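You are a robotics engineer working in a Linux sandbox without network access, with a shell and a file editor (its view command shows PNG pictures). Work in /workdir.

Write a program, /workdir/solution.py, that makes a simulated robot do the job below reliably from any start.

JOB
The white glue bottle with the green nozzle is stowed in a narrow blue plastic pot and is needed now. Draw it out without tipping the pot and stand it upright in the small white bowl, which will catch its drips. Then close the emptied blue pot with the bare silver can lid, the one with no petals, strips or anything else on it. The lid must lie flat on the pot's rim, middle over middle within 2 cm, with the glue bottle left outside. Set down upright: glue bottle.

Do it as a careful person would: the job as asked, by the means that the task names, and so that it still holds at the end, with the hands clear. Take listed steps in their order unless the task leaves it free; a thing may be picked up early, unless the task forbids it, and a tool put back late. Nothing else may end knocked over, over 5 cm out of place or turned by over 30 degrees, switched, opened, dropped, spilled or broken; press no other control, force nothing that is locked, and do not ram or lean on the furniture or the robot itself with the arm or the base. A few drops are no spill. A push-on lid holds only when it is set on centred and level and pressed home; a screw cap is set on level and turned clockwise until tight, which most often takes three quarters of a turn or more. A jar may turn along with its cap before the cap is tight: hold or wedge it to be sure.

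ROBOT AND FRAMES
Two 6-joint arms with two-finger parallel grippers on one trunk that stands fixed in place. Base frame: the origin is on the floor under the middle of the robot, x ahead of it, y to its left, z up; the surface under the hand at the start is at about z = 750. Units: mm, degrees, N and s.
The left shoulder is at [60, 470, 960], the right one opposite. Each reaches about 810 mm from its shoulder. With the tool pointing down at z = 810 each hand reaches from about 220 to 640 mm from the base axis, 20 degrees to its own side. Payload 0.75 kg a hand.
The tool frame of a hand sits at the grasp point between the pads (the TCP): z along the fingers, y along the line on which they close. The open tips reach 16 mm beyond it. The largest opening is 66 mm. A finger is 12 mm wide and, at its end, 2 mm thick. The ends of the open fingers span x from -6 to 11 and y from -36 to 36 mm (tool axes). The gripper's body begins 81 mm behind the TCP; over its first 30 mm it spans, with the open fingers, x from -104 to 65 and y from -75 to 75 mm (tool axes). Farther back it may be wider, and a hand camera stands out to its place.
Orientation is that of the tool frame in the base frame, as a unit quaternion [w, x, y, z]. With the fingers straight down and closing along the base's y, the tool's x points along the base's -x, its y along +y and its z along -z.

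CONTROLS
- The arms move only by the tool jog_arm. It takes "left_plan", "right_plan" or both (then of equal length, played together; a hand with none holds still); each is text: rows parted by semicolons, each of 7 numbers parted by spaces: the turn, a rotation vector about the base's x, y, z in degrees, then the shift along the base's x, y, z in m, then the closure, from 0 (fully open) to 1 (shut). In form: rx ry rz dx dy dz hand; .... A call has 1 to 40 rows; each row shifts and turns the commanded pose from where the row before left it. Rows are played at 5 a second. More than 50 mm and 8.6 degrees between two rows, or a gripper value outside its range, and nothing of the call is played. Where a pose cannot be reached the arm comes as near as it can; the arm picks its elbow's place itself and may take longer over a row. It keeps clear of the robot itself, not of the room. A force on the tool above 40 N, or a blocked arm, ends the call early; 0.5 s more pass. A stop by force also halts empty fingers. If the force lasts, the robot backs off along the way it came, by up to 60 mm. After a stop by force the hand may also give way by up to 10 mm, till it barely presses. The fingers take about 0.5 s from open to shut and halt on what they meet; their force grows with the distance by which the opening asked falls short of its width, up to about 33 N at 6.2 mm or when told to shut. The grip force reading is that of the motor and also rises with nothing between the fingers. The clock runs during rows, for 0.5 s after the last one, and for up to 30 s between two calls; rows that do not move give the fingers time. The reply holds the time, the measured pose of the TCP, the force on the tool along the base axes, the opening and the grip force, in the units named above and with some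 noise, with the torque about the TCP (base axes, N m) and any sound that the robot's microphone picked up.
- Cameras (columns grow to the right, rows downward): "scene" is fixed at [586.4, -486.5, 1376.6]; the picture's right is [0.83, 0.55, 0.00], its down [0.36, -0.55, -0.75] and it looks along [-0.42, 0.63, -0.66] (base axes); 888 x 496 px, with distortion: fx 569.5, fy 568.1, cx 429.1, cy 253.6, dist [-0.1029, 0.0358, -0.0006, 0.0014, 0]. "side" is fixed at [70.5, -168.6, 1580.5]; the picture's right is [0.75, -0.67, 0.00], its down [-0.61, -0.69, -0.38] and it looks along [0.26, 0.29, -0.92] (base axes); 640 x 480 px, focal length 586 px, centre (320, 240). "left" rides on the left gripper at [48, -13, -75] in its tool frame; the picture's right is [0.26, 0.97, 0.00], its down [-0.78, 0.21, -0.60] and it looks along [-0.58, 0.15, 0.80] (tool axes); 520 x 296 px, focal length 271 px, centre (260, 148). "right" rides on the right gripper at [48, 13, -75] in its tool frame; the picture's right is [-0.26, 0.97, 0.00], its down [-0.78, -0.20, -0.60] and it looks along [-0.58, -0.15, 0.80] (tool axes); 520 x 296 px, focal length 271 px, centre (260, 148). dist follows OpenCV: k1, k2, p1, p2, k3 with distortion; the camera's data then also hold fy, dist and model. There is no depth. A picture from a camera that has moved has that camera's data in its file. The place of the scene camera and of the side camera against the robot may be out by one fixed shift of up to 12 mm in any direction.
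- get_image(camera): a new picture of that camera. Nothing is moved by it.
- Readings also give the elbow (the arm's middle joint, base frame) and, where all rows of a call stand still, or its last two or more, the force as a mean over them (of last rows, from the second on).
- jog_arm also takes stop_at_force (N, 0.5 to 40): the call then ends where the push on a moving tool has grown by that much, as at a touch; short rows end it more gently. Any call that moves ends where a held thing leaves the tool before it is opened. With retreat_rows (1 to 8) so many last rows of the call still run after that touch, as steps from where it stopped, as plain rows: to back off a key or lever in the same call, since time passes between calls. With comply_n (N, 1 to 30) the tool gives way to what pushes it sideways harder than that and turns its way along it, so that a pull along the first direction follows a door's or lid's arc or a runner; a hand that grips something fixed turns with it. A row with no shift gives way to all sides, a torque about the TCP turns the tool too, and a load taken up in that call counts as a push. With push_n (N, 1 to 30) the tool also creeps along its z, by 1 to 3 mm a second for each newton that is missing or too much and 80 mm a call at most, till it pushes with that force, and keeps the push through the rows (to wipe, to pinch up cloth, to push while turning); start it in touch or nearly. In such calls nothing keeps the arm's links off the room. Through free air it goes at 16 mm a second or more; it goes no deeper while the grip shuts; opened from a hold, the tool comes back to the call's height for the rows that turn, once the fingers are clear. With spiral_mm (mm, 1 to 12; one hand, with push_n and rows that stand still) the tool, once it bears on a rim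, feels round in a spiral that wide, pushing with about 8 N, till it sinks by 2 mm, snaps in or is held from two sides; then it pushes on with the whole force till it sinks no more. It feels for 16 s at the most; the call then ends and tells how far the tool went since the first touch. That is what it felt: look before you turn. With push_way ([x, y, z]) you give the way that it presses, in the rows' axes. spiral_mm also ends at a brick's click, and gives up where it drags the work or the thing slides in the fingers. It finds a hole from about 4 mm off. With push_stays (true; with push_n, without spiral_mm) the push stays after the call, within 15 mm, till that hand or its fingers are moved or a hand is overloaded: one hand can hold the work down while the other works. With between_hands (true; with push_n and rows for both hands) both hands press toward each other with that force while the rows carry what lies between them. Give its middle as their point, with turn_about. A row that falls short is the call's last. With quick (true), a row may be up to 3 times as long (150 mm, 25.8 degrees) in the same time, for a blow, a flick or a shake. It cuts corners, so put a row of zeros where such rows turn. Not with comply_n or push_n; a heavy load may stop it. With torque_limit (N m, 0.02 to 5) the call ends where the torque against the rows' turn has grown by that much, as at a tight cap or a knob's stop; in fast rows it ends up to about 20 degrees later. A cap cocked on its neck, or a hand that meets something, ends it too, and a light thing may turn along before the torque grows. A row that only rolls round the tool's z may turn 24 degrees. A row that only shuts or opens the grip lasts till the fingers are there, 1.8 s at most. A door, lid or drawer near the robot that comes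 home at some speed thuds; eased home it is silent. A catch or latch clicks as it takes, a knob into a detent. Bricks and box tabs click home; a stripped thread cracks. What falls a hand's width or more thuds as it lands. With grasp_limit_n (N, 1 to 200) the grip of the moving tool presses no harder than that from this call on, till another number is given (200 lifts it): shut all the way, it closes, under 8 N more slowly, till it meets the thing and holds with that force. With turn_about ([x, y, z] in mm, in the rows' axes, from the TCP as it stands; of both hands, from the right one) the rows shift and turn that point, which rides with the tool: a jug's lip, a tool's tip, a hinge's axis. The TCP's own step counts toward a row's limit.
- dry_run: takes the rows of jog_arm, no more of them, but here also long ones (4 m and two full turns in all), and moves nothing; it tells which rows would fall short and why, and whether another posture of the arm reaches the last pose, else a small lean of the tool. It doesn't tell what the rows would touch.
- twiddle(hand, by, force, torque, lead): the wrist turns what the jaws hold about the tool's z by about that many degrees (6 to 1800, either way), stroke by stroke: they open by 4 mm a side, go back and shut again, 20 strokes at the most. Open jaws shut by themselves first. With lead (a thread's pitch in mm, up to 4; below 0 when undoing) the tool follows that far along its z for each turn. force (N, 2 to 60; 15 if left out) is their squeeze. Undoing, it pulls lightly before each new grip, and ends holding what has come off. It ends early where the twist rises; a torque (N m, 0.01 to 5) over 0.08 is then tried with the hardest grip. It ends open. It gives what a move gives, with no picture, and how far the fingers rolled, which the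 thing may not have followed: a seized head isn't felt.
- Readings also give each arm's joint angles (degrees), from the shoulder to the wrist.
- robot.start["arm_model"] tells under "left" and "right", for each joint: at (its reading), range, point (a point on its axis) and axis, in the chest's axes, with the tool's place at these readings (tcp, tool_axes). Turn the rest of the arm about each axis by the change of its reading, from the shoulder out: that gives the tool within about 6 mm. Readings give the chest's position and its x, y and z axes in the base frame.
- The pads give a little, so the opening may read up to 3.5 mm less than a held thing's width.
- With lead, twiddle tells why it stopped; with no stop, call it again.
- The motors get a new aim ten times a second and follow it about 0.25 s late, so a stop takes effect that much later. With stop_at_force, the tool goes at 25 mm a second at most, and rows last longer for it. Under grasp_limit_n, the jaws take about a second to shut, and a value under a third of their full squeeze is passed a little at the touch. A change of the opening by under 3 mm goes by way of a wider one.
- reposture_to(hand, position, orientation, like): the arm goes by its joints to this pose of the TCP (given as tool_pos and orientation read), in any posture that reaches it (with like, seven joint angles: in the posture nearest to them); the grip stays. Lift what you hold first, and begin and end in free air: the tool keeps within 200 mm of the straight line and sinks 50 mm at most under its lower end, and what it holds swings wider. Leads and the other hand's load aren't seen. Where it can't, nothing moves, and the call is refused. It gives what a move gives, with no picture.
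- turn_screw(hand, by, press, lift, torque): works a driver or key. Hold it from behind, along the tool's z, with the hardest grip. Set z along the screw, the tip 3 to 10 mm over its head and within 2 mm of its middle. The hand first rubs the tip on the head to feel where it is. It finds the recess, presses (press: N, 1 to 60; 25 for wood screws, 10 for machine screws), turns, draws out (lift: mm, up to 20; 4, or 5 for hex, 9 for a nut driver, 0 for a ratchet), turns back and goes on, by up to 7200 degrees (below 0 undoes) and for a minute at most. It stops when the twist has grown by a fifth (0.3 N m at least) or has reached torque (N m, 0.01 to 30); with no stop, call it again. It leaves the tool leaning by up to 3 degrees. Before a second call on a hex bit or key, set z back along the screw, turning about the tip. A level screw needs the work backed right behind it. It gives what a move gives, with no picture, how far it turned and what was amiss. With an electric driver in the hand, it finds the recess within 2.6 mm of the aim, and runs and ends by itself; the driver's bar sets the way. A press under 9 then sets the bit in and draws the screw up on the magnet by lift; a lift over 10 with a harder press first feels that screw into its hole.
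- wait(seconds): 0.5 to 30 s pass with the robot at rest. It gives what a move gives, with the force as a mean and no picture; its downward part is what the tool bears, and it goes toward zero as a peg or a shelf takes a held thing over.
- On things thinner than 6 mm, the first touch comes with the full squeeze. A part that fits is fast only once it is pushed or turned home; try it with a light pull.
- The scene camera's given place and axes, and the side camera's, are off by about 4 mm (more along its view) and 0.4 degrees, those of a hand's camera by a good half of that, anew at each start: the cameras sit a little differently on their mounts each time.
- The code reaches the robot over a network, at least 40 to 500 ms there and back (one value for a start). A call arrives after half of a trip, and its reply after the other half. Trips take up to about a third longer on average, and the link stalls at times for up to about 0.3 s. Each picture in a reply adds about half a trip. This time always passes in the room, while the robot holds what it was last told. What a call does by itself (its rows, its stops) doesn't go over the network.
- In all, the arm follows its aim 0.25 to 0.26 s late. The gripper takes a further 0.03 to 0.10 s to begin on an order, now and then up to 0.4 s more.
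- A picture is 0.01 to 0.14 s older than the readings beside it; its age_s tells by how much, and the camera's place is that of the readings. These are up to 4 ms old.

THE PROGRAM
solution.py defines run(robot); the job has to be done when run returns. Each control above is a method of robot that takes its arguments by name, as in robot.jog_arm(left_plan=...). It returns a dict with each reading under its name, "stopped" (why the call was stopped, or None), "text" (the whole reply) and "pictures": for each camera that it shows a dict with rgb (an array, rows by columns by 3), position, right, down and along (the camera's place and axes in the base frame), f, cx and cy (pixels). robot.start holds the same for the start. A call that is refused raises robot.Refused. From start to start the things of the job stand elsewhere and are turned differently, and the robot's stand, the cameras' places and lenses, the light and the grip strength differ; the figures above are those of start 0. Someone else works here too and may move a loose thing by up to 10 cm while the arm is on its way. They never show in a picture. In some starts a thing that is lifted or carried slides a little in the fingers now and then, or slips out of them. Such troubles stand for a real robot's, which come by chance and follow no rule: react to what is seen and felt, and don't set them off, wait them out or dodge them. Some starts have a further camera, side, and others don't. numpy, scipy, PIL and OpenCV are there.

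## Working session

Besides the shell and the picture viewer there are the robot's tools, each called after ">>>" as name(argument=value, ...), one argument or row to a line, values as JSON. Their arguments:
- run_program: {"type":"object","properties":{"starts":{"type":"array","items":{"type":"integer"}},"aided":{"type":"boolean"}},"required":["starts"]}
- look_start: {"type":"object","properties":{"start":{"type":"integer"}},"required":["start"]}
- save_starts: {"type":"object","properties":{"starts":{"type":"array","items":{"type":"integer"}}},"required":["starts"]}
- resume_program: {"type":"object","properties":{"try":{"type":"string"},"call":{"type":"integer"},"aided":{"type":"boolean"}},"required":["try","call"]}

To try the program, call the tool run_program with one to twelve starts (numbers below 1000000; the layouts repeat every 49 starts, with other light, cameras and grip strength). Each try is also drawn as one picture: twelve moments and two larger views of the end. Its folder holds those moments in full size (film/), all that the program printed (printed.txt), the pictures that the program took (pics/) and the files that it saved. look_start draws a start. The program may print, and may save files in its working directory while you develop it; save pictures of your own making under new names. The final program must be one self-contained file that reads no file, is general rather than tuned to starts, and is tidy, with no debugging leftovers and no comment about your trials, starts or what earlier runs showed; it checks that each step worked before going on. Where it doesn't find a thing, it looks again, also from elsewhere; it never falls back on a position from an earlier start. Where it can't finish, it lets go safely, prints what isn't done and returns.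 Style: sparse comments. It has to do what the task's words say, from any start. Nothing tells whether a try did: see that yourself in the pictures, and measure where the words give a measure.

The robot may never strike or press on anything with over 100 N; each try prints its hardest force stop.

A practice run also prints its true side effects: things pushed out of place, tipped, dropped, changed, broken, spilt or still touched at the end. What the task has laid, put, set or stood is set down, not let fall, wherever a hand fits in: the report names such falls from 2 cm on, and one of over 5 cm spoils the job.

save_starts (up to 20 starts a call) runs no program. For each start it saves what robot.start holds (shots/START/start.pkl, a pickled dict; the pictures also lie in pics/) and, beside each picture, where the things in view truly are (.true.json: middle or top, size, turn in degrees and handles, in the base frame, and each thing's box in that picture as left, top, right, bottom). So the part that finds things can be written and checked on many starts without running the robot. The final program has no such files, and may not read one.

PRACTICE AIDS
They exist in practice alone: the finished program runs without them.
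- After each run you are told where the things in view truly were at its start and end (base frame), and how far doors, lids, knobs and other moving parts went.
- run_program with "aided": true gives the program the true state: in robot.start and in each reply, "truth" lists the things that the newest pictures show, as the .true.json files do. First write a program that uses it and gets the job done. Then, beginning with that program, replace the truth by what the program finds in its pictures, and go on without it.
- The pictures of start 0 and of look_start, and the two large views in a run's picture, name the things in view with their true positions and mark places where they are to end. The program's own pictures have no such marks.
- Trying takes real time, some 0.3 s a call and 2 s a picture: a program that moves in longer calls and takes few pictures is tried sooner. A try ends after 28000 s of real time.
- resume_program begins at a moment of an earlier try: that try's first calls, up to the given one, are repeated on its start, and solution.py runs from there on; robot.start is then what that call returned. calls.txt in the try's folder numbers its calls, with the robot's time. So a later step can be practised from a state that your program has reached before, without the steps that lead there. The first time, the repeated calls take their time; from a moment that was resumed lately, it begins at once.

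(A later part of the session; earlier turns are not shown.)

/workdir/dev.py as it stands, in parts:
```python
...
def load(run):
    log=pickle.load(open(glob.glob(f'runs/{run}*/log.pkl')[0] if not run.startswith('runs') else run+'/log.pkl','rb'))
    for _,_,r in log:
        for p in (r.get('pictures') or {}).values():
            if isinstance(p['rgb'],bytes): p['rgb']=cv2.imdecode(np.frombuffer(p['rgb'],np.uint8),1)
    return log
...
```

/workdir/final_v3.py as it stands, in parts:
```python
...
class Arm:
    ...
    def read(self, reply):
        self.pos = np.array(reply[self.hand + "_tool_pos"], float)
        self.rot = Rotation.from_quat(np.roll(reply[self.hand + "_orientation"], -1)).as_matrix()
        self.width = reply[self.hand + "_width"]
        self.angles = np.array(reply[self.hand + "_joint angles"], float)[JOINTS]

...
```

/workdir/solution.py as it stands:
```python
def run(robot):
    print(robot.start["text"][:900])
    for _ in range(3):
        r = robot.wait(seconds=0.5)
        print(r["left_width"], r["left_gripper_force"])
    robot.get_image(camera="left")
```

>>> resume_program(
  try="043_start2027",
  call=56,
  aided=false,
)

```text
start 2027: the program ran to its end; ended at 109 s after 4 calls; force stops 0; side effects: glue bottle is still touched; glue bottle/cap is still touched; picture: runs/046_start2027/film.png
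truly, at the start (base frame, mm): glue bottle middle [470.0, -10.0, 812.0], turned -90.0 degrees; bead bowl top [267.0, 73.0, 757.0], turned -85.0 degrees; bare can lid middle [380.0, -210.0, 836.0], turned -90.0 degrees; plastic pot middle [470.0, -10.0, 796.0], turned -90.0 degrees; bead jar middle [380.0, -210.0, 792.0], turned -90.0 degrees; glue nozzle middle [470.0, -10.0, 883.0], turned to 180.0 degrees (shut 0.0, open 180.0); glue bottle collar middle [470.0, -10.0, 865.0], turned -90.0 degrees; bowl middle [267.0, 73.0, 769.0], turned -85.0 degrees; hot glue stick middle [531.0, 338.0, 884.0], slid to 0.0 (shut 0.0, open 44.0); paper sheet middle [583.0, -149.0, 750.0]; glue gun switch middle [571.0, 345.0, 907.0], slid to 0.0 (shut 0.0, open 12.0); paper sheet middle [570.0, -320.0, 751.0]; paper rose middle [601.0, 70.0, 802.0], turned -90.0 degrees; can lid with two petals middle [659.0, -219.0, 791.0], turned -90.0 degrees; paper scrap middle [624.0, 100.0, 790.0]; glue gun middle [621.0, 354.0, 838.0], turned 10.0 degrees
truly, at the end (base frame, mm): glue bottle middle [465.0, -10.0, 907.0], turned -95.0 degrees; bead bowl top [267.0, 73.0, 757.0], turned -85.0 degrees; bare can lid middle [380.0, -210.0, 836.0], turned -90.0 degrees; plastic pot middle [468.0, -9.0, 796.0], turned -89.0 degrees; glue bottle collar middle [465.0, -10.0, 960.0], turned -95.0 degrees; glue nozzle middle [465.0, -10.0, 978.0], turned to 180.0 degrees (shut 0.0, open 180.0); paper rose middle [601.0, 70.0, 802.0], turned -90.0 degrees; paper scrap middle [624.0, 100.0, 790.0]; tassel stand middle [672.0, 67.0, 838.0], turned -90.0 degrees; paper scrap middle [642.0, 75.0, 790.0]; paper rose middle [666.0, -54.0, 801.0], turned -90.0 degrees; paper sheet middle [583.0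, -149.0, 750.0]; bead jar middle [380.0, -210.0, 792.0], turned -90.0 degrees; bowl middle [267.0, 73.0, 769.0], turned -85.0 degrees; pencil middle [697.0, -90.0, 793.0], turned 68.0 degrees; wiping cloth middle [649.0, 153.0, 751.0]
truly, parts that move: glue nozzle turns from 0 (shut) to 180 (open) degrees: 180 at the start, 180 to 180 on the way, 180 at the end; hot glue stick slides from 0 (shut) to 44 (open) mm: 0 at the start, 0 to 0 on the way, 0 at the end; glue gun switch slides from 0 (shut) to 12 (open) mm: 0 at the start, 0 to 0 on the way, 0 at the end
t: 105.4
left_tool_pos: [464.1, -3.8, 948.1]
left_orientation: [0.177, 0.741, -0.617, 0.196]
left_ft_force: [-0.2, 1.4, -10.6]
left_mean force: [-0.42, 0.55, -9.56]
left_torque: [-0.24, -0.14, 0.07]
left_width: 26.5
left_gripper_force: 12.1
left_joint angles: [43.7, 40.7, 0.0, 54.8, 21.1, 61.2, 137.6]
left_elbow: [233.5, 303.5, 1147.4]
right_tool_pos: [329.8, -379.9, 1045.5]
right_orientation: [-0.008, -0.174, 0.985, -0.003]
right_ft_force: [1.0, 0.1, -0.6]
right_mean force: [1.12, 0.27, -0.16]
right_torque: [-0.02, 0.0, 0.03]
right_width: 65.9
right_gripper_force: 0.1
right_joint angles: [18.6, -13.4, 0.0, 107.3, -0.3, 87.1, -1.4]
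right_elbow: [51.2, -475.1, 1265.9]
left joints allow a turn about the tool's z of: [310.0, -30.0]
chest position: [0.1, -0.1, 960.1]
chest axes: [[1.0, 0.0, 0.0], [0.0, 1.0, 0.0], [0.0, 0.0, 1.0]]
26.5 12.4
26.5 11.6
26.5 11.8
```

```bash
cd /workdir; cp final_v3.py solution.py; python - <<'E'
import pickle,glob,numpy as np,re
out=[]
for d in sorted(glob.glob('runs/0[234]*_start*')):
    try: L=open(d+'/notes.txt').read().split('\n')
    except: continue
    idx=[(int(l.split()[0][1:]),i) for i,l in enumerate(L) if ' lifted ' in l]
    if not idx: continue
    try: log=pickle.load(open(d+'/log.pkl','rb'))
    except Exception as e: continue
    k,i=idx[0]
    r=log[k][2]
    g=[l for l in L[:i] if re.match(r'#\d+ grip ',l)]; h=[l for l in L[i:] if re.match(r'#\d+ +hold',l)]
    num=lambda s: np.array([float(x) for x in re.findall(r'-?\d+\.?\d*',s.split('[')[1])][:3])
    try: sl=np.linalg.norm(num(h[0]))-np.linalg.norm(num(g[-1]))
    except: sl=np.nan
    out.append((r['left_gripper_force'],r['left_width'],round(sl,1),d[5:]))
out.sort()
print(len(out), np.percentile([o[0] for o in out],[0,10,25,50,75,90,100]))
print('weakest',out[:10])
print('slid',[o for o in out if o[2]>8])
E
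grep -n "COLLAR_GRIP\|22.5" job_v3.bak src/job2.py | head
```

```text
62 [11.2   14.74  18.3   19.85  25.825 30.38  32.5  ]
weakest [(11.2, 26.7, np.float64(-4.5), '044_start2027'), (12.0, 26.2, np.float64(1.0), '029_start114'), (12.1, 26.3, np.float64(1.3), '028_start107'), (12.2, 27.1, nan, '023_start32'), (12.4, 26.8, np.float64(0.7), '040_start32'), (13.4, 25.9, np.float64(2.4), '024_start38'), (14.7, 26.3, np.float64(1.4), '037_start44'), (15.1, 26.0, np.float64(0.5), '020_start24'), (15.8, 26.3, np.float64(19.3), '021_start21'), (16.2, 26.3, np.float64(-0.0), '031_start1006')]
slid [(15.8, 26.3, np.float64(19.3), '021_start21'), (18.6, 26.6, np.float64(10.5), '040_start29'), (19.1, 26.5, np.float64(20.0), '036_start1006'), (20.2, 25.9, np.float64(10.4), '025_start47'), (30.0, 27.2, np.float64(12.5), '025_start43')]
job_v3.bak:13:ROUND_COLLAR, COLLAR_GRIP = 1 - 43 / 66, 1 - 22.5 / 66
job_v3.bak:83:        return self.holder.closure >= COLLAR_GRIP and self.holder.width > 23.5
job_v3.bak:237:        self.holder.grip(0.45, COLLAR_GRIP)
src/job2.py:10:COLLAR_GRIP = 1 - 23.5 / 66
src/job2.py:48:        return self.left.closure >= COLLAR_GRIP and self.left.width > 25
src/job2.py:132:        arm.grip(0.45, COLLAR_GRIP)
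```

```bash
cd /workdir; cmp solution.py runs/043_start2027/solution.py && cmp solution.py runs/041_start2000/solution.py && echo identical
```

```text
identical
```

>>> run_program(
  starts=[2036,2037,2038,2039,2040,2041,2042,2043,2044,2045,2046,2047],
  aided=false,
)

```text
start 2036: the program ran to its end; ended at 244 s after 124 calls; force stops 0; side effects: none; picture: runs/047_start2036/film.png
truly, at the start (base frame, mm): glue bottle middle [520.0, 40.0, 812.0], turned -90.0 degrees; bead bowl top [287.0, -20.0, 757.0], turned 22.0 degrees; bare can lid middle [430.0, -160.0, 836.0], turned -90.0 degrees; plastic pot middle [520.0, 40.0, 796.0], turned -90.0 degrees; glue nozzle middle [520.0, 40.0, 883.0], turned to 180.0 degrees (shut 0.0, open 180.0); glue bottle collar middle [520.0, 40.0, 865.0], turned -90.0 degrees; bead jar middle [430.0, -160.0, 792.0], turned -90.0 degrees; bowl middle [287.0, -20.0, 769.0], turned 22.0 degrees; hot glue stick middle [581.0, 388.0, 884.0], slid to 0.0 (shut 0.0, open 44.0); paper sheet middle [620.0, -270.0, 751.0]; paper rose middle [651.0, 120.0, 802.0], turned -90.0 degrees; paper sheet middle [633.0, -99.0, 750.0]; glue gun switch middle [621.0, 395.0, 907.0], slid to 0.0 (shut 0.0, open 12.0); paper scrap middle [674.0, 150.0, 790.0]; can lid with two petals middle [709.0, -169.0, 791.0], turned -90.0 degrees; paper scrap middle [692.0, 125.0, 790.0]
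truly, at the end (base frame, mm): glue bottle middle [284.0, -23.0, 815.0], turned -117.0 degrees; bead bowl top [287.0, -21.0, 757.0], turned 22.0 degrees; bare can lid middle [521.0, 32.0, 843.0], turned -75.0 degrees; plastic pot middle [521.0, 39.0, 796.0], turned -91.0 degrees; glue nozzle middle [284.0, -23.0, 886.0], turned to 180.0 degrees (shut 0.0, open 180.0); glue bottle collar middle [284.0, -23.0, 868.0], turned -117.0 degrees; bowl middle [287.0, -21.0, 769.0], turned 22.0 degrees; bead jar middle [430.0, -160.0, 792.0], turned -90.0 degrees; paper sheet middle [633.0, -99.0, 750.0]; paper rose middle [716.0, -4.0, 801.0], turned -90.0 degrees; paper rose middle [651.0, 120.0, 802.0], turned -90.0 degrees; can lid with two petals middle [709.0, -169.0, 791.0], turned -90.0 degrees; pencil middle [747.0, -40.0, 793.0], turned 68.0 degrees; paper petal middle [744.0, -144.0, 801.0]; tassel stand middle [722.0, 117.0, 838.0], turned -90.0 degrees; paper petal middle [753.0, -166.0, 802.0]
truly, parts that move: glue nozzle turns from 0 (shut) to 180 (open) degrees: 180 at the start, 180 to 180 on the way, 180 at the end; hot glue stick slides from 0 (shut) to 44 (open) mm: 0 at the start, 0 to 0 on the way, 0 at the end; glue gun switch slides from 0 (shut) to 12 (open) mm: 0 at the start, 0 to 0 on the way, 0 at the end; glue gun trigger slides from 0 (shut) to 10 (open) mm: -0 at the start, -0 to -0 on the way, -0 at the end

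start 2037: the program ran to its end; ended at 341 s after 145 calls; force stops 0; side effects: none; picture: runs/047_start2037/film.png
truly, at the start (base frame, mm): glue bottle middle [470.0, 90.0, 812.0], turned -90.0 degrees; bead bowl top [260.0, 25.0, 757.0], turned 102.0 degrees; bare can lid middle [380.0, -110.0, 836.0], turned -90.0 degrees; plastic pot middle [470.0, 90.0, 796.0], turned -90.0 degrees; bead jar middle [380.0, -110.0, 792.0], turned -90.0 degrees; glue nozzle middle [470.0, 90.0, 883.0], turned to 180.0 degrees (shut 0.0, open 180.0); glue bottle collar middle [470.0, 90.0, 865.0], turned -90.0 degrees; bowl middle [260.0, 25.0, 769.0], turned 102.0 degrees; paper sheet middle [583.0, -49.0, 750.0]; paper sheet middle [570.0, -220.0, 751.0]; paper rose middle [601.0, 170.0, 802.0], turned -90.0 degrees; can lid with two petals middle [659.0, -119.0, 791.0], turned -90.0 degrees; paper scrap middle [624.0, 200.0, 790.0]; hot glue stick middle [531.0, 438.0, 884.0], slid to 0.0 (shut 0.0, open 44.0); paper scrap middle [642.0, 175.0, 790.0]; paper petal middle [694.0, -94.0, 801.0]
truly, at the end (base frame, mm): glue bottle middle [262.0, 26.0, 815.0], turned -99.0 degrees; bead bowl top [261.0, 25.0, 757.0], turned 102.0 degrees; bare can lid middle [475.0, 89.0, 843.0], turned -73.0 degrees; plastic pot middle [475.0, 93.0, 796.0], turned -88.0 degrees; glue nozzle middle [262.0, 26.0, 886.0], turned to 180.0 degrees (shut 0.0, open 180.0); glue bottle collar middle [262.0, 26.0, 868.0], turned -99.0 degrees; bowl middle [261.0, 25.0, 769.0], turned 102.0 degrees; bead jar middle [380.0, -110.0, 792.0], turned -90.0 degrees; paper sheet middle [583.0, -49.0, 750.0]; paper rose middle [666.0, 46.0, 801.0], turned -90.0 degrees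; paper rose middle [601.0, 170.0, 802.0], turned -90.0 degrees; pencil middle [697.0, 10.0, 793.0], turned 68.0 degrees; can lid with two petals middle [659.0, -119.0, 791.0], turned -90.0 degrees; tassel stand middle [672.0, 167.0, 838.0], turned -90.0 degrees; paper petal middle [694.0, -94.0, 801.0]; paper scrap middle [642.0, 175.0, 790.0]
truly, parts that move: glue nozzle turns from 0 (shut) to 180 (open) degrees: 180 at the start, 180 to 180 on the way, 180 at the end; hot glue stick slides from 0 (shut) to 44 (open) mm: 0 at the start, 0 to 0 on the way, 0 at the end; glue gun switch slides from 0 (shut) to 12 (open) mm: 0 at the start, 0 to 0 on the way, 0 at the end; glue gun trigger slides from 0 (shut) to 10 (open) mm: -0 at the start, -0 to -0 on the way, -0 at the end

start 2038: the program ran to its end; ended at 230 s after 121 calls; force stops 0; side effects: none; picture: runs/047_start2038/film.png
truly, at the start (base frame, mm): glue bottle middle [520.0, 90.0, 812.0], turned -90.0 degrees; bead bowl top [388.0, 24.0, 757.0], turned 49.0 degrees; bare can lid middle [430.0, -110.0, 836.0], turned -90.0 degrees; plastic pot middle [520.0, 90.0, 796.0], turned -90.0 degrees; bead jar middle [430.0, -110.0, 792.0], turned -90.0 degrees; glue nozzle middle [520.0, 90.0, 883.0], turned to 180.0 degrees (shut 0.0, open 180.0); bowl middle [388.0, 24.0, 769.0], turned 49.0 degrees; glue bottle collar middle [520.0, 90.0, 865.0], turned -90.0 degrees; paper sheet middle [633.0, -49.0, 750.0]; paper sheet middle [620.0, -220.0, 751.0]; paper rose middle [651.0, 170.0, 802.0], turned -90.0 degrees; hot glue stick middle [581.0, 438.0, 884.0], slid to 0.0 (shut 0.0, open 44.0); can lid with two petals middle [709.0, -119.0, 791.0], turned -90.0 degrees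; paper scrap middle [674.0, 200.0, 790.0]; glue gun switch middle [621.0, 445.0, 907.0], slid to 0.0 (shut 0.0, open 12.0)
truly, at the end (base frame, mm): glue bottle middle [393.0, 20.0, 815.0], turned -91.0 degrees; bead bowl top [389.0, 23.0, 757.0], turned 50.0 degrees; bare can lid middle [518.0, 81.0, 843.0], turned -85.0 degrees; plastic pot middle [520.0, 89.0, 796.0], turned -90.0 degrees; glue nozzle middle [393.0, 20.0, 886.0], turned to 180.0 degrees (shut 0.0, open 180.0); glue bottle collar middle [393.0, 20.0, 868.0], turned -91.0 degrees; bowl middle [389.0, 23.0, 769.0], turned 50.0 degrees; bead jar middle [430.0, -110.0, 792.0], turned -90.0 degrees; paper sheet middle [633.0, -49.0, 750.0]; paper rose middle [716.0, 46.0, 801.0], turned -90.0 degrees; paper rose middle [651.0, 170.0, 802.0], turned -90.0 degrees; can lid with two petals middle [709.0, -119.0, 791.0], turned -90.0 degrees; pencil middle [747.0, 10.0, 793.0], turned 68.0 degrees; paper petal middle [744.0, -94.0, 801.0]; tassel stand middle [722.0, 167.0, 838.0], turned -90.0 degrees; paper scrap middle [692.0, 175.0, 790.0]
truly, parts that move: glue nozzle turns from 0 (shut) to 180 (open) degrees: 180 at the start, 180 to 180 on the way, 180 at the end; hot glue stick slides from 0 (shut) to 44 (open) mm: 0 at the start, 0 to 0 on the way, 0 at the end; glue gun switch slides from 0 (shut) to 12 (open) mm: 0 at the start, 0 to 0 on the way, 0 at the end; glue gun trigger slides from 0 (shut) to 10 (open) mm: -0 at the start, -0 to -0 on the way, -0 at the end

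start 2039: the program ran to its end; ended at 260 s after 118 calls; force stops 0; side effects: none; picture: runs/047_start2039/film.png
truly, at the start (base frame, mm): glue bottle middle [470.0, -10.0, 812.0], turned -90.0 degrees; bead bowl top [338.0, 125.0, 757.0], turned -174.0 degrees; bare can lid middle [380.0, -210.0, 836.0], turned -90.0 degrees; plastic pot middle [470.0, -10.0, 796.0], turned -90.0 degrees; bead jar middle [380.0, -210.0, 792.0], turned -90.0 degrees; glue nozzle middle [470.0, -10.0, 883.0], turned to 180.0 degrees (shut 0.0, open 180.0); glue bottle collar middle [470.0, -10.0, 865.0], turned -90.0 degrees; bowl middle [338.0, 125.0, 769.0], turned -174.0 degrees; paper sheet middle [570.0, -320.0, 751.0]; paper sheet middle [583.0, -149.0, 750.0]; can lid with two petals middle [660.0, -219.0, 791.0], turned -90.0 degrees; hot glue stick middle [531.0, 338.0, 884.0], slid to 0.0 (shut 0.0, open 44.0); ruler middle [685.0, -304.0, 791.0], turned -121.0 degrees; paper petal middle [694.0, -194.0, 801.0]; paper petal middle [703.0, -216.0, 802.0]; glue gun switch middle [570.0, 345.0, 907.0], slid to 0.0 (shut 0.0, open 12.0)
truly, at the end (base frame, mm): glue bottle middle [340.0, 124.0, 815.0], turned -91.0 degrees; bead bowl top [338.0, 124.0, 757.0], turned -174.0 degrees; bare can lid middle [473.0, -13.0, 843.0], turned -65.0 degrees; plastic pot middle [471.0, -9.0, 796.0], turned -90.0 degrees; glue nozzle middle [340.0, 124.0, 886.0], turned to 180.0 degrees (shut 0.0, open 180.0); glue bottle collar middle [340.0, 124.0, 868.0], turned -91.0 degrees; bowl middle [338.0, 124.0, 769.0], turned -174.0 degrees; bead jar middle [380.0, -210.0, 792.0], turned -90.0 degrees; paper rose middle [666.0, -54.0, 801.0], turned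 -90.0 degrees; paper sheet middle [583.0, -149.0, 750.0]; paper rose middle [601.0, 70.0, 802.0], turned -90.0 degrees; pencil middle [697.0, -90.0, 793.0], turned 68.0 degrees; can lid with two petals middle [660.0, -219.0, 791.0], turned -90.0 degrees; tassel stand middle [672.0, 67.0, 838.0], turned -90.0 degrees; paper petal middle [694.0, -194.0, 801.0]; hot glue stick middle [531.0, 338.0, 884.0], slid to 0.0 (shut 0.0, open 44.0)
truly, parts that move: glue nozzle turns from 0 (shut) to 180 (open) degrees: 180 at the start, 180 to 180 on the way, 180 at the end; hot glue stick slides from 0 (shut) to 44 (open) mm: 0 at the start, 0 to 0 on the way, 0 at the end; glue gun switch slides from 0 (shut) to 12 (open) mm: 0 at the start, 0 to 0 on the way, 0 at the end; glue gun trigger slides from 0 (shut) to 10 (open) mm: -0 at the start, -0 to -0 on the way, -0 at the end

start 2040: the program ran to its end; ended at 236 s after 112 calls; force stops 0; side effects: none; picture: runs/047_start2040/film.png
truly, at the start (base frame, mm): glue bottle middle [470.0, 40.0, 812.0], turned -90.0 degrees; bead bowl top [269.0, 169.0, 757.0], turned 67.0 degrees; bare can lid middle [380.0, -160.0, 836.0], turned -90.0 degrees; plastic pot middle [470.0, 40.0, 796.0], turned -90.0 degrees; glue nozzle middle [470.0, 40.0, 883.0], turned to 180.0 degrees (shut 0.0, open 180.0); glue bottle collar middle [470.0, 40.0, 865.0], turned -90.0 degrees; bowl middle [269.0, 169.0, 769.0], turned 67.0 degrees; bead jar middle [380.0, -160.0, 792.0], turned -90.0 degrees; hot glue stick middle [531.0, 388.0, 884.0], slid to 0.0 (shut 0.0, open 44.0); paper rose middle [601.0, 120.0, 802.0], turned -90.0 degrees; paper scrap middle [624.0, 150.0, 790.0]; glue gun middle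 [621.0, 404.0, 838.0], turned 10.0 degrees; paper scrap middle [642.0, 125.0, 790.0]; tassel stand middle [672.0, 117.0, 838.0], turned -90.0 degrees; glue gun trigger middle [616.0, 403.0, 849.0], slid to -0.0 (shut 0.0, open 10.0); wiping cloth middle [649.0, 203.0, 751.0]
truly, at the end (base frame, mm): glue bottle middle [272.0, 168.0, 815.0], turned -93.0 degrees; bead bowl top [269.0, 168.0, 757.0], turned 67.0 degrees; bare can lid middle [472.0, 35.0, 843.0], turned -66.0 degrees; plastic pot middle [472.0, 41.0, 796.0], turned -90.0 degrees; glue nozzle middle [272.0, 168.0, 886.0], turned to 180.0 degrees (shut 0.0, open 180.0); glue bottle collar middle [272.0, 168.0, 868.0], turned -93.0 degrees; bowl middle [269.0, 168.0, 769.0], turned 67.0 degrees; bead jar middle [380.0, -160.0, 792.0], turned -90.0 degrees; paper sheet middle [583.0, -99.0, 750.0]; paper rose middle [666.0, -4.0, 801.0], turned -90.0 degrees; paper rose middle [601.0, 120.0, 802.0], turned -90.0 degrees; pencil middle [697.0, -40.0, 793.0], turned 68.0 degrees; can lid with two petals middle [659.0, -169.0, 791.0], turned -90.0 degrees; tassel stand middle [672.0, 117.0, 838.0], turned -90.0 degrees; paper petal middle [694.0, -144.0, 801.0]; paper scrap middle [642.0, 125.0, 790.0]
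truly, parts that move: glue nozzle turns from 0 (shut) to 180 (open) degrees: 180 at the start, 180 to 180 on the way, 180 at the end; hot glue stick slides from 0 (shut) to 44 (open) mm: 0 at the start, 0 to 0 on the way, 0 at the end; glue gun trigger slides from 0 (shut) to 10 (open) mm: -0 at the start, -0 to -0 on the way, -0 at the end

start 2041: the program ran to its end; ended at 300 s after 129 calls; force stops 0; side effects: none; picture: runs/047_start2041/film.png
truly, at the start (base frame, mm): glue bottle middle [470.0, 40.0, 812.0], turned -90.0 degrees; bead bowl top [315.0, 40.0, 757.0], turned -162.0 degrees; bare can lid middle [380.0, -160.0, 836.0], turned -90.0 degrees; plastic pot middle [470.0, 40.0, 796.0], turned -90.0 degrees; glue nozzle middle [470.0, 40.0, 883.0], turned to 180.0 degrees (shut 0.0, open 180.0); glue bottle collar middle [470.0, 40.0, 865.0], turned -90.0 degrees; bead jar middle [380.0, -160.0, 792.0], turned -90.0 degrees; bowl middle [315.0, 40.0, 769.0], turned -162.0 degrees; paper rose middle [601.0, 120.0, 802.0], turned -90.0 degrees; paper scrap middle [624.0, 150.0, 790.0]; paper scrap middle [642.0, 125.0, 790.0]; tassel stand middle [672.0, 117.0, 838.0], turned -90.0 degrees; glue gun middle [621.0, 404.0, 838.0], turned 10.0 degrees; glue gun trigger middle [616.0, 403.0, 849.0], slid to -0.0 (shut 0.0, open 10.0); paper sheet middle [570.0, -270.0, 751.0]; wiping cloth middle [649.0, 203.0, 751.0]
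truly, at the end (base frame, mm): glue bottle middle [317.0, 39.0, 815.0], turned -98.0 degrees; bead bowl top [315.0, 40.0, 757.0], turned -162.0 degrees; bare can lid middle [472.0, 32.0, 843.0], turned -66.0 degrees; plastic pot middle [471.0, 41.0, 796.0], turned -91.0 degrees; glue nozzle middle [317.0, 39.0, 886.0], turned to 180.0 degrees (shut 0.0, open 180.0); glue bottle collar middle [317.0, 39.0, 868.0], turned -98.0 degrees; bowl middle [315.0, 40.0, 769.0], turned -162.0 degrees; bead jar middle [380.0, -160.0, 792.0], turned -90.0 degrees; paper sheet middle [583.0, -99.0, 750.0]; paper rose middle [666.0, -4.0, 801.0], turned -90.0 degrees; paper rose middle [601.0, 120.0, 802.0], turned -90.0 degrees; can lid with two petals middle [659.0, -169.0, 791.0], turned -90.0 degrees; pencil middle [697.0, -40.0, 793.0], turned 68.0 degrees; paper petal middle [694.0, -144.0, 801.0]; tassel stand middle [672.0, 117.0, 838.0], turned -90.0 degrees; paper petal middle [703.0, -166.0, 802.0]
truly, parts that move: glue nozzle turns from 0 (shut) to 180 (open) degrees: 180 at the start, 180 to 180 on the way, 180 at the end; glue gun trigger slides from 0 (shut) to 10 (open) mm: -0 at the start, -0 to -0 on the way, -0 at the end

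start 2042: the program ran to its end; ended at 282 s after 140 calls; force stops 0; side effects: none; picture: runs/047_start2042/film.png
truly, at the start (base frame, mm): glue bottle middle [520.0, 90.0, 812.0], turned -90.0 degrees; bead bowl top [287.0, 80.0, 757.0], turned 75.0 degrees; bare can lid middle [430.0, -110.0, 836.0], turned -90.0 degrees; plastic pot middle [520.0, 90.0, 796.0], turned -90.0 degrees; glue nozzle middle [520.0, 90.0, 883.0], turned to 180.0 degrees (shut 0.0, open 180.0); glue bottle collar middle [520.0, 90.0, 865.0], turned -90.0 degrees; bowl middle [287.0, 80.0, 769.0], turned 75.0 degrees; bead jar middle [430.0, -110.0, 792.0], turned -90.0 degrees; hot glue stick middle [581.0, 438.0, 884.0], slid to 0.0 (shut 0.0, open 44.0); glue gun switch middle [621.0, 445.0, 907.0], slid to 0.0 (shut 0.0, open 12.0); paper rose middle [651.0, 170.0, 802.0], turned -90.0 degrees; paper scrap middle [674.0, 200.0, 790.0]; paper scrap middle [692.0, 175.0, 790.0]; glue gun middle [671.0, 454.0, 838.0], turned 10.0 degrees; tassel stand middle [722.0, 167.0, 838.0], turned -90.0 degrees; wiping cloth middle [699.0, 253.0, 751.0]
truly, at the end (base frame, mm): glue bottle middle [286.0, 77.0, 815.0], turned -96.0 degrees; bare can lid middle [516.0, 88.0, 843.0], turned -86.0 degrees; plastic pot middle [519.0, 92.0, 796.0], turned -83.0 degrees; glue nozzle middle [286.0, 77.0, 886.0], turned to 180.0 degrees (shut 0.0, open 180.0); glue bottle collar middle [286.0, 77.0, 868.0], turned -96.0 degrees; bowl middle [287.0, 80.0, 769.0], turned 75.0 degrees; bead jar middle [430.0, -110.0, 792.0], turned -90.0 degrees; paper sheet middle [633.0, -49.0, 750.0]; paper rose middle [716.0, 46.0, 801.0], turned -90.0 degrees; paper rose middle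 [651.0, 170.0, 802.0], turned -90.0 degrees; can lid with two petals middle [709.0, -119.0, 791.0], turned -90.0 degrees; pencil middle [747.0, 10.0, 793.0], turned 68.0 degrees; tassel stand middle [722.0, 167.0, 838.0], turned -90.0 degrees; paper petal middle [744.0, -94.0, 801.0]; paper scrap middle [692.0, 175.0, 790.0]; paper scrap middle [674.0, 200.0, 790.0]
truly, parts that move: glue nozzle turns from 0 (shut) to 180 (open) degrees: 180 at the start, 180 to 180 on the way, 180 at the end; hot glue stick slides from 0 (shut) to 44 (open) mm: 0 at the start, 0 to 0 on the way, 0 at the end; glue gun switch slides from 0 (shut) to 12 (open) mm: 0 at the start, 0 to 0 on the way, 0 at the end; glue gun trigger slides from 0 (shut) to 10 (open) mm: -0 at the start, -0 to -0 on the way, -0 at the end

start 2043: the program ran to its end; ended at 280 s after 128 calls; force stops 0; side effects: none; picture: runs/047_start2043/film.png
truly, at the start (base frame, mm): glue bottle middle [470.0, -10.0, 812.0], turned -90.0 degrees; bead bowl top [356.0, -78.0, 757.0], turned -51.0 degrees; bare can lid middle [380.0, -210.0, 836.0], turned -90.0 degrees; plastic pot middle [470.0, -10.0, 796.0], turned -90.0 degrees; glue nozzle middle [470.0, -10.0, 883.0], turned to 180.0 degrees (shut 0.0, open 180.0); glue bottle collar middle [470.0, -10.0, 865.0], turned -90.0 degrees; bead jar middle [380.0, -210.0, 792.0], turned -90.0 degrees; bowl middle [356.0, -78.0, 769.0], turned -51.0 degrees; hot glue stick middle [531.0, 338.0, 884.0], slid to 0.0 (shut 0.0, open 44.0); paper rose middle [601.0, 70.0, 802.0], turned -90.0 degrees; glue gun switch middle [571.0, 345.0, 907.0], slid to 0.0 (shut 0.0, open 12.0); paper scrap middle [624.0, 100.0, 790.0]; paper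 sheet middle [570.0, -320.0, 751.0]; paper sheet middle [583.0, -149.0, 750.0]; paper scrap middle [642.0, 75.0, 790.0]; tassel stand middle [672.0, 67.0, 838.0], turned -90.0 degrees
truly, at the end (base frame, mm): glue bottle middle [354.0, -80.0, 815.0], turned -107.0 degrees; bare can lid middle [472.0, -19.0, 843.0], turned -66.0 degrees; plastic pot middle [474.0, -11.0, 796.0], turned -91.0 degrees; glue nozzle middle [354.0, -80.0, 886.0], turned to 180.0 degrees (shut 0.0, open 180.0); glue bottle collar middle [354.0, -80.0, 868.0], turned -107.0 degrees; bowl middle [356.0, -79.0, 769.0], turned -50.0 degrees; bead jar middle [380.0, -210.0, 792.0], turned -90.0 degrees; paper sheet middle [583.0, -149.0, 750.0]; paper rose middle [666.0, -54.0, 801.0], turned -90.0 degrees; paper rose middle [601.0, 70.0, 802.0], turned -90.0 degrees; pencil middle [697.0, -90.0, 793.0], turned 68.0 degrees; can lid with two petals middle [659.0, -219.0, 791.0], turned -90.0 degrees; tassel stand middle [672.0, 67.0, 838.0], turned -90.0 degrees; paper petal middle [694.0, -194.0, 801.0]; paper scrap middle [642.0, 75.0, 790.0]; paper scrap middle [722.0, -123.0, 790.0]
truly, parts that move: glue nozzle turns from 0 (shut) to 180 (open) degrees: 180 at the start, 180 to 180 on the way, 180 at the end; hot glue stick slides from 0 (shut) to 44 (open) mm: 0 at the start, 0 to 0 on the way, 0 at the end; glue gun switch slides from 0 (shut) to 12 (open) mm: 0 at the start, 0 to 0 on the way, 0 at the end; glue gun trigger slides from 0 (shut) to 10 (open) mm: -0 at the start, -0 to -0 on the way, -0 at the end

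start 2044: the program ran to its end; ended at 295 s after 151 calls; force stops 0; side effects: none; picture: runs/047_start2044/film.png
truly, at the start (base frame, mm): glue bottle middle [470.0, 40.0, 812.0], turned -90.0 degrees; bead bowl top [360.0, -1.0, 757.0], turned -102.0 degrees; bare can lid middle [380.0, -160.0, 836.0], turned -90.0 degrees; plastic pot middle [470.0, 40.0, 796.0], turned -90.0 degrees; glue nozzle middle [470.0, 40.0, 883.0], turned to 180.0 degrees (shut 0.0, open 180.0); bead jar middle [380.0, -160.0, 792.0], turned -90.0 degrees; glue bottle collar middle [470.0, 40.0, 865.0], turned -90.0 degrees; bowl middle [360.0, -1.0, 769.0], turned -102.0 degrees; paper sheet middle [583.0, -99.0, 750.0]; paper sheet middle [570.0, -270.0, 751.0]; paper rose middle [601.0, 120.0, 802.0], turned -90.0 degrees; hot glue stick middle [531.0, 388.0, 884.0], slid to 0.0 (shut 0.0, open 44.0); can lid with two petals middle [659.0, -169.0, 791.0], turned -90.0 degrees; glue gun switch middle [571.0, 395.0, 907.0], slid to 0.0 (shut 0.0, open 12.0); paper scrap middle [624.0, 150.0, 790.0]
truly, at the end (base frame, mm): glue bottle middle [361.0, -4.0, 815.0], turned -94.0 degrees; bead bowl top [360.0, -2.0, 757.0], turned -101.0 degrees; bare can lid middle [473.0, 31.0, 843.0], turned -64.0 degrees; plastic pot middle [472.0, 39.0, 796.0], turned -91.0 degrees; glue nozzle middle [361.0, -4.0, 886.0], turned to 180.0 degrees (shut 0.0, open 180.0); glue bottle collar middle [361.0, -4.0, 868.0], turned -94.0 degrees; bowl middle [360.0, -2.0, 769.0], turned -101.0 degrees; bead jar middle [380.0, -160.0, 792.0], turned -90.0 degrees; paper sheet middle [583.0, -99.0, 750.0]; paper rose middle [666.0, -4.0, 801.0], turned -90.0 degrees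; paper rose middle [601.0, 120.0, 802.0], turned -90.0 degrees; can lid with two petals middle [659.0, -169.0, 791.0], turned -90.0 degrees; pencil middle [697.0, -40.0, 793.0], turned 68.0 degrees; paper petal middle [694.0, -144.0, 801.0]; tassel stand middle [672.0, 117.0, 838.0], turned -90.0 degrees; paper petal middle [703.0, -166.0, 802.0]
truly, parts that move: glue nozzle turns from 0 (shut) to 180 (open) degrees: 180 at the start, 180 to 180 on the way, 180 at the end; hot glue stick slides from 0 (shut) to 44 (open) mm: 0 at the start, 0 to 0 on the way, 0 at the end; glue gun switch slides from 0 (shut) to 12 (open) mm: 0 at the start, 0 to 0 on the way, 0 at the end; glue gun trigger slides from 0 (shut) to 10 (open) mm: -0 at the start, -0 to -0 on the way, -0 at the end

start 2045: the program ran to its end; ended at 224 s after 113 calls; force stops 0; side effects: none; picture: runs/047_start2045/film.png
truly, at the start (base frame, mm): glue bottle middle [470.0, 90.0, 812.0], turned -90.0 degrees; bead bowl top [299.0, 163.0, 757.0], turned 25.0 degrees; bare can lid middle [380.0, -110.0, 836.0], turned -90.0 degrees; plastic pot middle [470.0, 90.0, 796.0], turned -90.0 degrees; glue nozzle middle [470.0, 90.0, 883.0], turned to 180.0 degrees (shut 0.0, open 180.0); glue bottle collar middle [470.0, 90.0, 865.0], turned -90.0 degrees; bowl middle [299.0, 163.0, 769.0], turned 25.0 degrees; hot glue stick middle [531.0, 438.0, 884.0], slid to 0.0 (shut 0.0, open 44.0); paper rose middle [601.0, 170.0, 802.0], turned -90.0 degrees; bead jar middle [380.0, -110.0, 792.0], turned -90.0 degrees; glue gun switch middle [570.0, 445.0, 907.0], slid to 0.0 (shut 0.0, open 12.0); paper scrap middle [624.0, 200.0, 790.0]; paper scrap middle [642.0,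 175.0, 790.0]; tassel stand middle [672.0, 167.0, 838.0], turned -90.0 degrees; glue gun middle [621.0, 454.0, 838.0], turned 10.0 degrees; glue gun trigger middle [616.0, 453.0, 849.0], slid to -0.0 (shut 0.0, open 10.0)
truly, at the end (base frame, mm): glue bottle middle [300.0, 160.0, 815.0], turned -96.0 degrees; bead bowl top [299.0, 162.0, 757.0], turned 25.0 degrees; bare can lid middle [471.0, 85.0, 843.0], turned -76.0 degrees; plastic pot middle [470.0, 89.0, 796.0], turned -91.0 degrees; glue nozzle middle [300.0, 160.0, 886.0], turned to 180.0 degrees (shut 0.0, open 180.0); glue bottle collar middle [300.0, 160.0, 868.0], turned -96.0 degrees; bowl middle [299.0, 162.0, 769.0], turned 25.0 degrees; bead jar middle [380.0, -110.0, 792.0], turned -90.0 degrees; paper sheet middle [583.0, -49.0, 750.0]; paper rose middle [666.0, 46.0, 801.0], turned -90.0 degrees; paper rose middle [601.0, 170.0, 802.0], turned -90.0 degrees; can lid with two petals middle [660.0, -119.0, 791.0], turned -90.0 degrees; pencil middle [697.0, 10.0, 793.0], turned 68.0 degrees; tassel stand middle [672.0, 167.0, 838.0], turned -90.0 degrees; paper petal middle [694.0, -94.0, 801.0]; paper scrap middle [642.0, 175.0, 790.0]
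truly, parts that move: glue nozzle turns from 0 (shut) to 180 (open) degrees: 180 at the start, 180 to 180 on the way, 180 at the end; hot glue stick slides from 0 (shut) to 44 (open) mm: 0 at the start, 0 to 0 on the way, 0 at the end; glue gun switch slides from 0 (shut) to 12 (open) mm: 0 at the start, 0 to 0 on the way, 0 at the end; glue gun trigger slides from 0 (shut) to 10 (open) mm: -0 at the start, -0 to -0 on the way, -0 at the end

start 2046: the program ran to its end; ended at 240 s after 114 calls; force stops 0; side effects: none; picture: runs/047_start2046/film.png
truly, at the start (base frame, mm): glue bottle middle [470.0, 40.0, 812.0], turned -90.0 degrees; bead bowl top [312.0, 131.0, 757.0], turned 163.0 degrees; bare can lid middle [380.0, -160.0, 836.0], turned -90.0 degrees; plastic pot middle [470.0, 40.0, 796.0], turned -90.0 degrees; bead jar middle [380.0, -160.0, 792.0], turned -90.0 degrees; glue nozzle middle [470.0, 40.0, 883.0], turned to 180.0 degrees (shut 0.0, open 180.0); glue bottle collar middle [470.0, 40.0, 865.0], turned -90.0 degrees; bowl middle [312.0, 131.0, 769.0], turned 163.0 degrees; paper sheet middle [583.0, -99.0, 750.0]; hot glue stick middle [531.0, 388.0, 884.0], slid to 0.0 (shut 0.0, open 44.0); paper sheet middle [570.0, -270.0, 751.0]; glue gun switch middle [571.0, 395.0, 907.0], slid to 0.0 (shut 0.0, open 12.0); paper rose middle [601.0, 120.0, 802.0], turned -90.0 degrees; can lid with two petals middle [659.0, -169.0, 791.0], turned -90.0 degrees; paper rose middle [666.0, -4.0, 801.0], turned -90.0 degrees; paper scrap middle [624.0, 150.0, 790.0]
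truly, at the end (base frame, mm): glue bottle middle [312.0, 129.0, 815.0], turned -94.0 degrees; bead bowl top [312.0, 131.0, 757.0], turned 163.0 degrees; bare can lid middle [472.0, 35.0, 843.0], turned -65.0 degrees; plastic pot middle [471.0, 39.0, 796.0], turned -90.0 degrees; glue nozzle middle [312.0, 129.0, 886.0], turned to 180.0 degrees (shut 0.0, open 180.0); glue bottle collar middle [312.0, 129.0, 868.0], turned -94.0 degrees; bowl middle [312.0, 131.0, 769.0], turned 163.0 degrees; bead jar middle [380.0, -160.0, 792.0], turned -90.0 degrees; paper rose middle [666.0, -4.0, 801.0], turned -90.0 degrees; paper sheet middle [583.0, -99.0, 750.0]; paper rose middle [601.0, 120.0, 802.0], turned -90.0 degrees; pencil middle [697.0, -40.0, 793.0], turned 68.0 degrees; can lid with two petals middle [659.0, -169.0, 791.0], turned -90.0 degrees; tassel stand middle [672.0, 117.0, 838.0], turned -90.0 degrees; paper petal middle [694.0, -144.0, 801.0]; paper scrap middle [642.0, 125.0, 790.0]
truly, parts that move: glue nozzle turns from 0 (shut) to 180 (open) degrees: 180 at the start, 180 to 180 on the way, 180 at the end; hot glue stick slides from 0 (shut) to 44 (open) mm: 0 at the start, 0 to 0 on the way, 0 at the end; glue gun switch slides from 0 (shut) to 12 (open) mm: 0 at the start, 0 to 0 on the way, 0 at the end; glue gun trigger slides from 0 (shut) to 10 (open) mm: -0 at the start, -0 to -0 on the way, -0 at the end

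start 2047: the program ran to its end; ended at 354 s after 171 calls; force stops 0; side effects: none; picture: runs/047_start2047/film.png
truly, at the start (base frame, mm): glue bottle middle [470.0, 40.0, 812.0], turned -90.0 degrees; bead bowl top [280.0, 193.0, 757.0], turned -46.0 degrees; bare can lid middle [380.0, -160.0, 836.0], turned -90.0 degrees; plastic pot middle [470.0, 40.0, 796.0], turned -90.0 degrees; glue nozzle middle [470.0, 40.0, 883.0], turned to 180.0 degrees (shut 0.0, open 180.0); glue bottle collar middle [470.0, 40.0, 865.0], turned -90.0 degrees; bead jar middle [380.0, -160.0, 792.0], turned -90.0 degrees; bowl middle [280.0, 193.0, 769.0], turned -46.0 degrees; hot glue stick middle [531.0, 388.0, 884.0], slid to 0.0 (shut 0.0, open 44.0); glue gun switch middle [570.0, 395.0, 907.0], slid to 0.0 (shut 0.0, open 12.0); paper rose middle [601.0, 120.0, 802.0], turned -90.0 degrees; glue gun middle [621.0, 404.0, 838.0], turned 10.0 degrees; paper scrap middle [624.0, 150.0, 790.0]; paper sheet middle [583.0, -99.0, 750.0]; glue gun trigger middle [616.0, 403.0, 849.0], slid to -0.0 (shut 0.0, open 10.0); paper scrap middle [642.0, 125.0, 790.0]
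truly, at the end (base frame, mm): glue bottle middle [283.0, 187.0, 815.0], turned -81.0 degrees; bead bowl top [282.0, 190.0, 757.0], turned -46.0 degrees; bare can lid middle [474.0, 31.0, 843.0], turned -67.0 degrees; plastic pot middle [472.0, 39.0, 796.0], turned -90.0 degrees; glue nozzle middle [283.0, 187.0, 886.0], turned to 180.0 degrees (shut 0.0, open 180.0); glue bottle collar middle [283.0, 187.0, 868.0], turned -81.0 degrees; bowl middle [282.0, 190.0, 769.0], turned -46.0 degrees; bead jar middle [380.0, -160.0, 792.0], turned -90.0 degrees; paper sheet middle [583.0, -99.0, 750.0]; paper rose middle [666.0, -4.0, 801.0], turned -90.0 degrees; paper rose middle [601.0, 120.0, 802.0], turned -90.0 degrees; can lid with two petals middle [660.0, -169.0, 791.0], turned -90.0 degrees; pencil middle [697.0, -40.0, 793.0], turned 68.0 degrees; paper petal middle [694.0, -144.0, 801.0]; tassel stand middle [672.0, 117.0, 838.0], turned -90.0 degrees; paper petal middle [703.0, -166.0, 802.0]
truly, parts that move: glue nozzle turns from 0 (shut) to 180 (open) degrees: 180 at the start, 180 to 180 on the way, 180 at the end; hot glue stick slides from 0 (shut) to 44 (open) mm: 0 at the start, 0 to 0 on the way, 0 at the end; glue gun switch slides from 0 (shut) to 12 (open) mm: 0 at the start, 0 to 0 on the way, 0 at the end; glue gun trigger slides from 0 (shut) to 10 (open) mm: -0 at the start, -0 to -0 on the way, -0 at the end
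```

```bash
cd /workdir; cat runs/04[1237]_start*/printed.txt | wc -c; python - <<'E'
import glob,json,numpy as np
for d in sorted(glob.glob('runs/04[1237]_start*')):
    fs=sorted(glob.glob(d+'/pics/*.png'))
    fs=[f for f in fs if not f.split('/')[-1].startswith('000')]
    cams=[f.split('_')[-1][0] for f in fs if f.endswith(('left.png','right.png'))]
    s=''.join(cams); i=s.index('r'); j=s.rindex('r')
    nsc=sum(f.endswith('scene.png') for f in fs)
    print(d[-4:],i,s.count('r'),len(s)-j-1,nsc,end=' | ')
E
```

```text
0
2000 16 4 7 2 | 2001 16 4 7 2 | 2002 15 4 7 2 | 2003 16 4 8 2 | 2004 15 4 7 2 | 2005 16 4 8 2 | 2006 16 4 7 2 | 2007 16 4 7 2 | 2008 25 4 8 2 | 2009 15 5 9 2 | 2010 15 5 7 2 | 2011 17 4 7 2 | 2012 17 5 9 2 | 2013 16 4 8 2 | 2014 16 4 8 2 | 2015 22 4 7 2 | 2016 15 4 7 2 | 2017 16 4 8 2 | 2018 17 4 7 2 | 2019 15 4 8 2 | 2020 15 4 7 2 | 2021 15 4 7 2 | 2022 16 4 8 2 | 2023 16 4 7 2 | 2024 16 4 8 2 | 2025 14 4 7 2 | 2026 16 4 7 2 | 2027 43 4 7 2 | 2028 16 5 8 2 | 2029 15 4 7 2 | 2030 16 4 7 2 | 2031 16 5 7 2 | 2032 20 4 7 2 | 2033 16 4 7 2 | 2034 15 4 8 2 | 2035 16 5 7 2 | 2036 16 4 8 2 | 2037 23 4 7 2 | 2038 15 4 8 2 | 2039 16 4 7 2 | 2040 16 4 7 2 | 2041 15 5 8 2 | 2042 23 4 7 2 | 2043 17 4 8 2 | 2044 24 4 8 2 | 2045 16 4 7 2 | 2046 16 4 7 2 | 2047 28 4 8 3 | 
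```

```bash
cd /workdir; python - <<'E'
import cv2,glob,numpy as np
rows=[]
for n in (2015,2032,2037,2042,2044,2047):
    d=glob.glob(f'runs/04[1237]_start{n}')[0]
    fs=sorted(glob.glob(d+'/pics/*left.png'))[5:23]
    ims=[]
    for f in fs:
        im=cv2.resize(cv2.imread(f)[0:240,110:410],(165,132),interpolation=cv2.INTER_AREA); cv2.putText(im,f'{n}:'+f.split('/')[-1][:3],(2,12),0,0.42,(0,255,255),1); ims.append(im)
    rows+= [np.hstack(ims[:9]),np.hstack(ims[9:18])]
cv2.imwrite('v/retries.png',np.vstack(rows))
E
```

```text
(no output)
```

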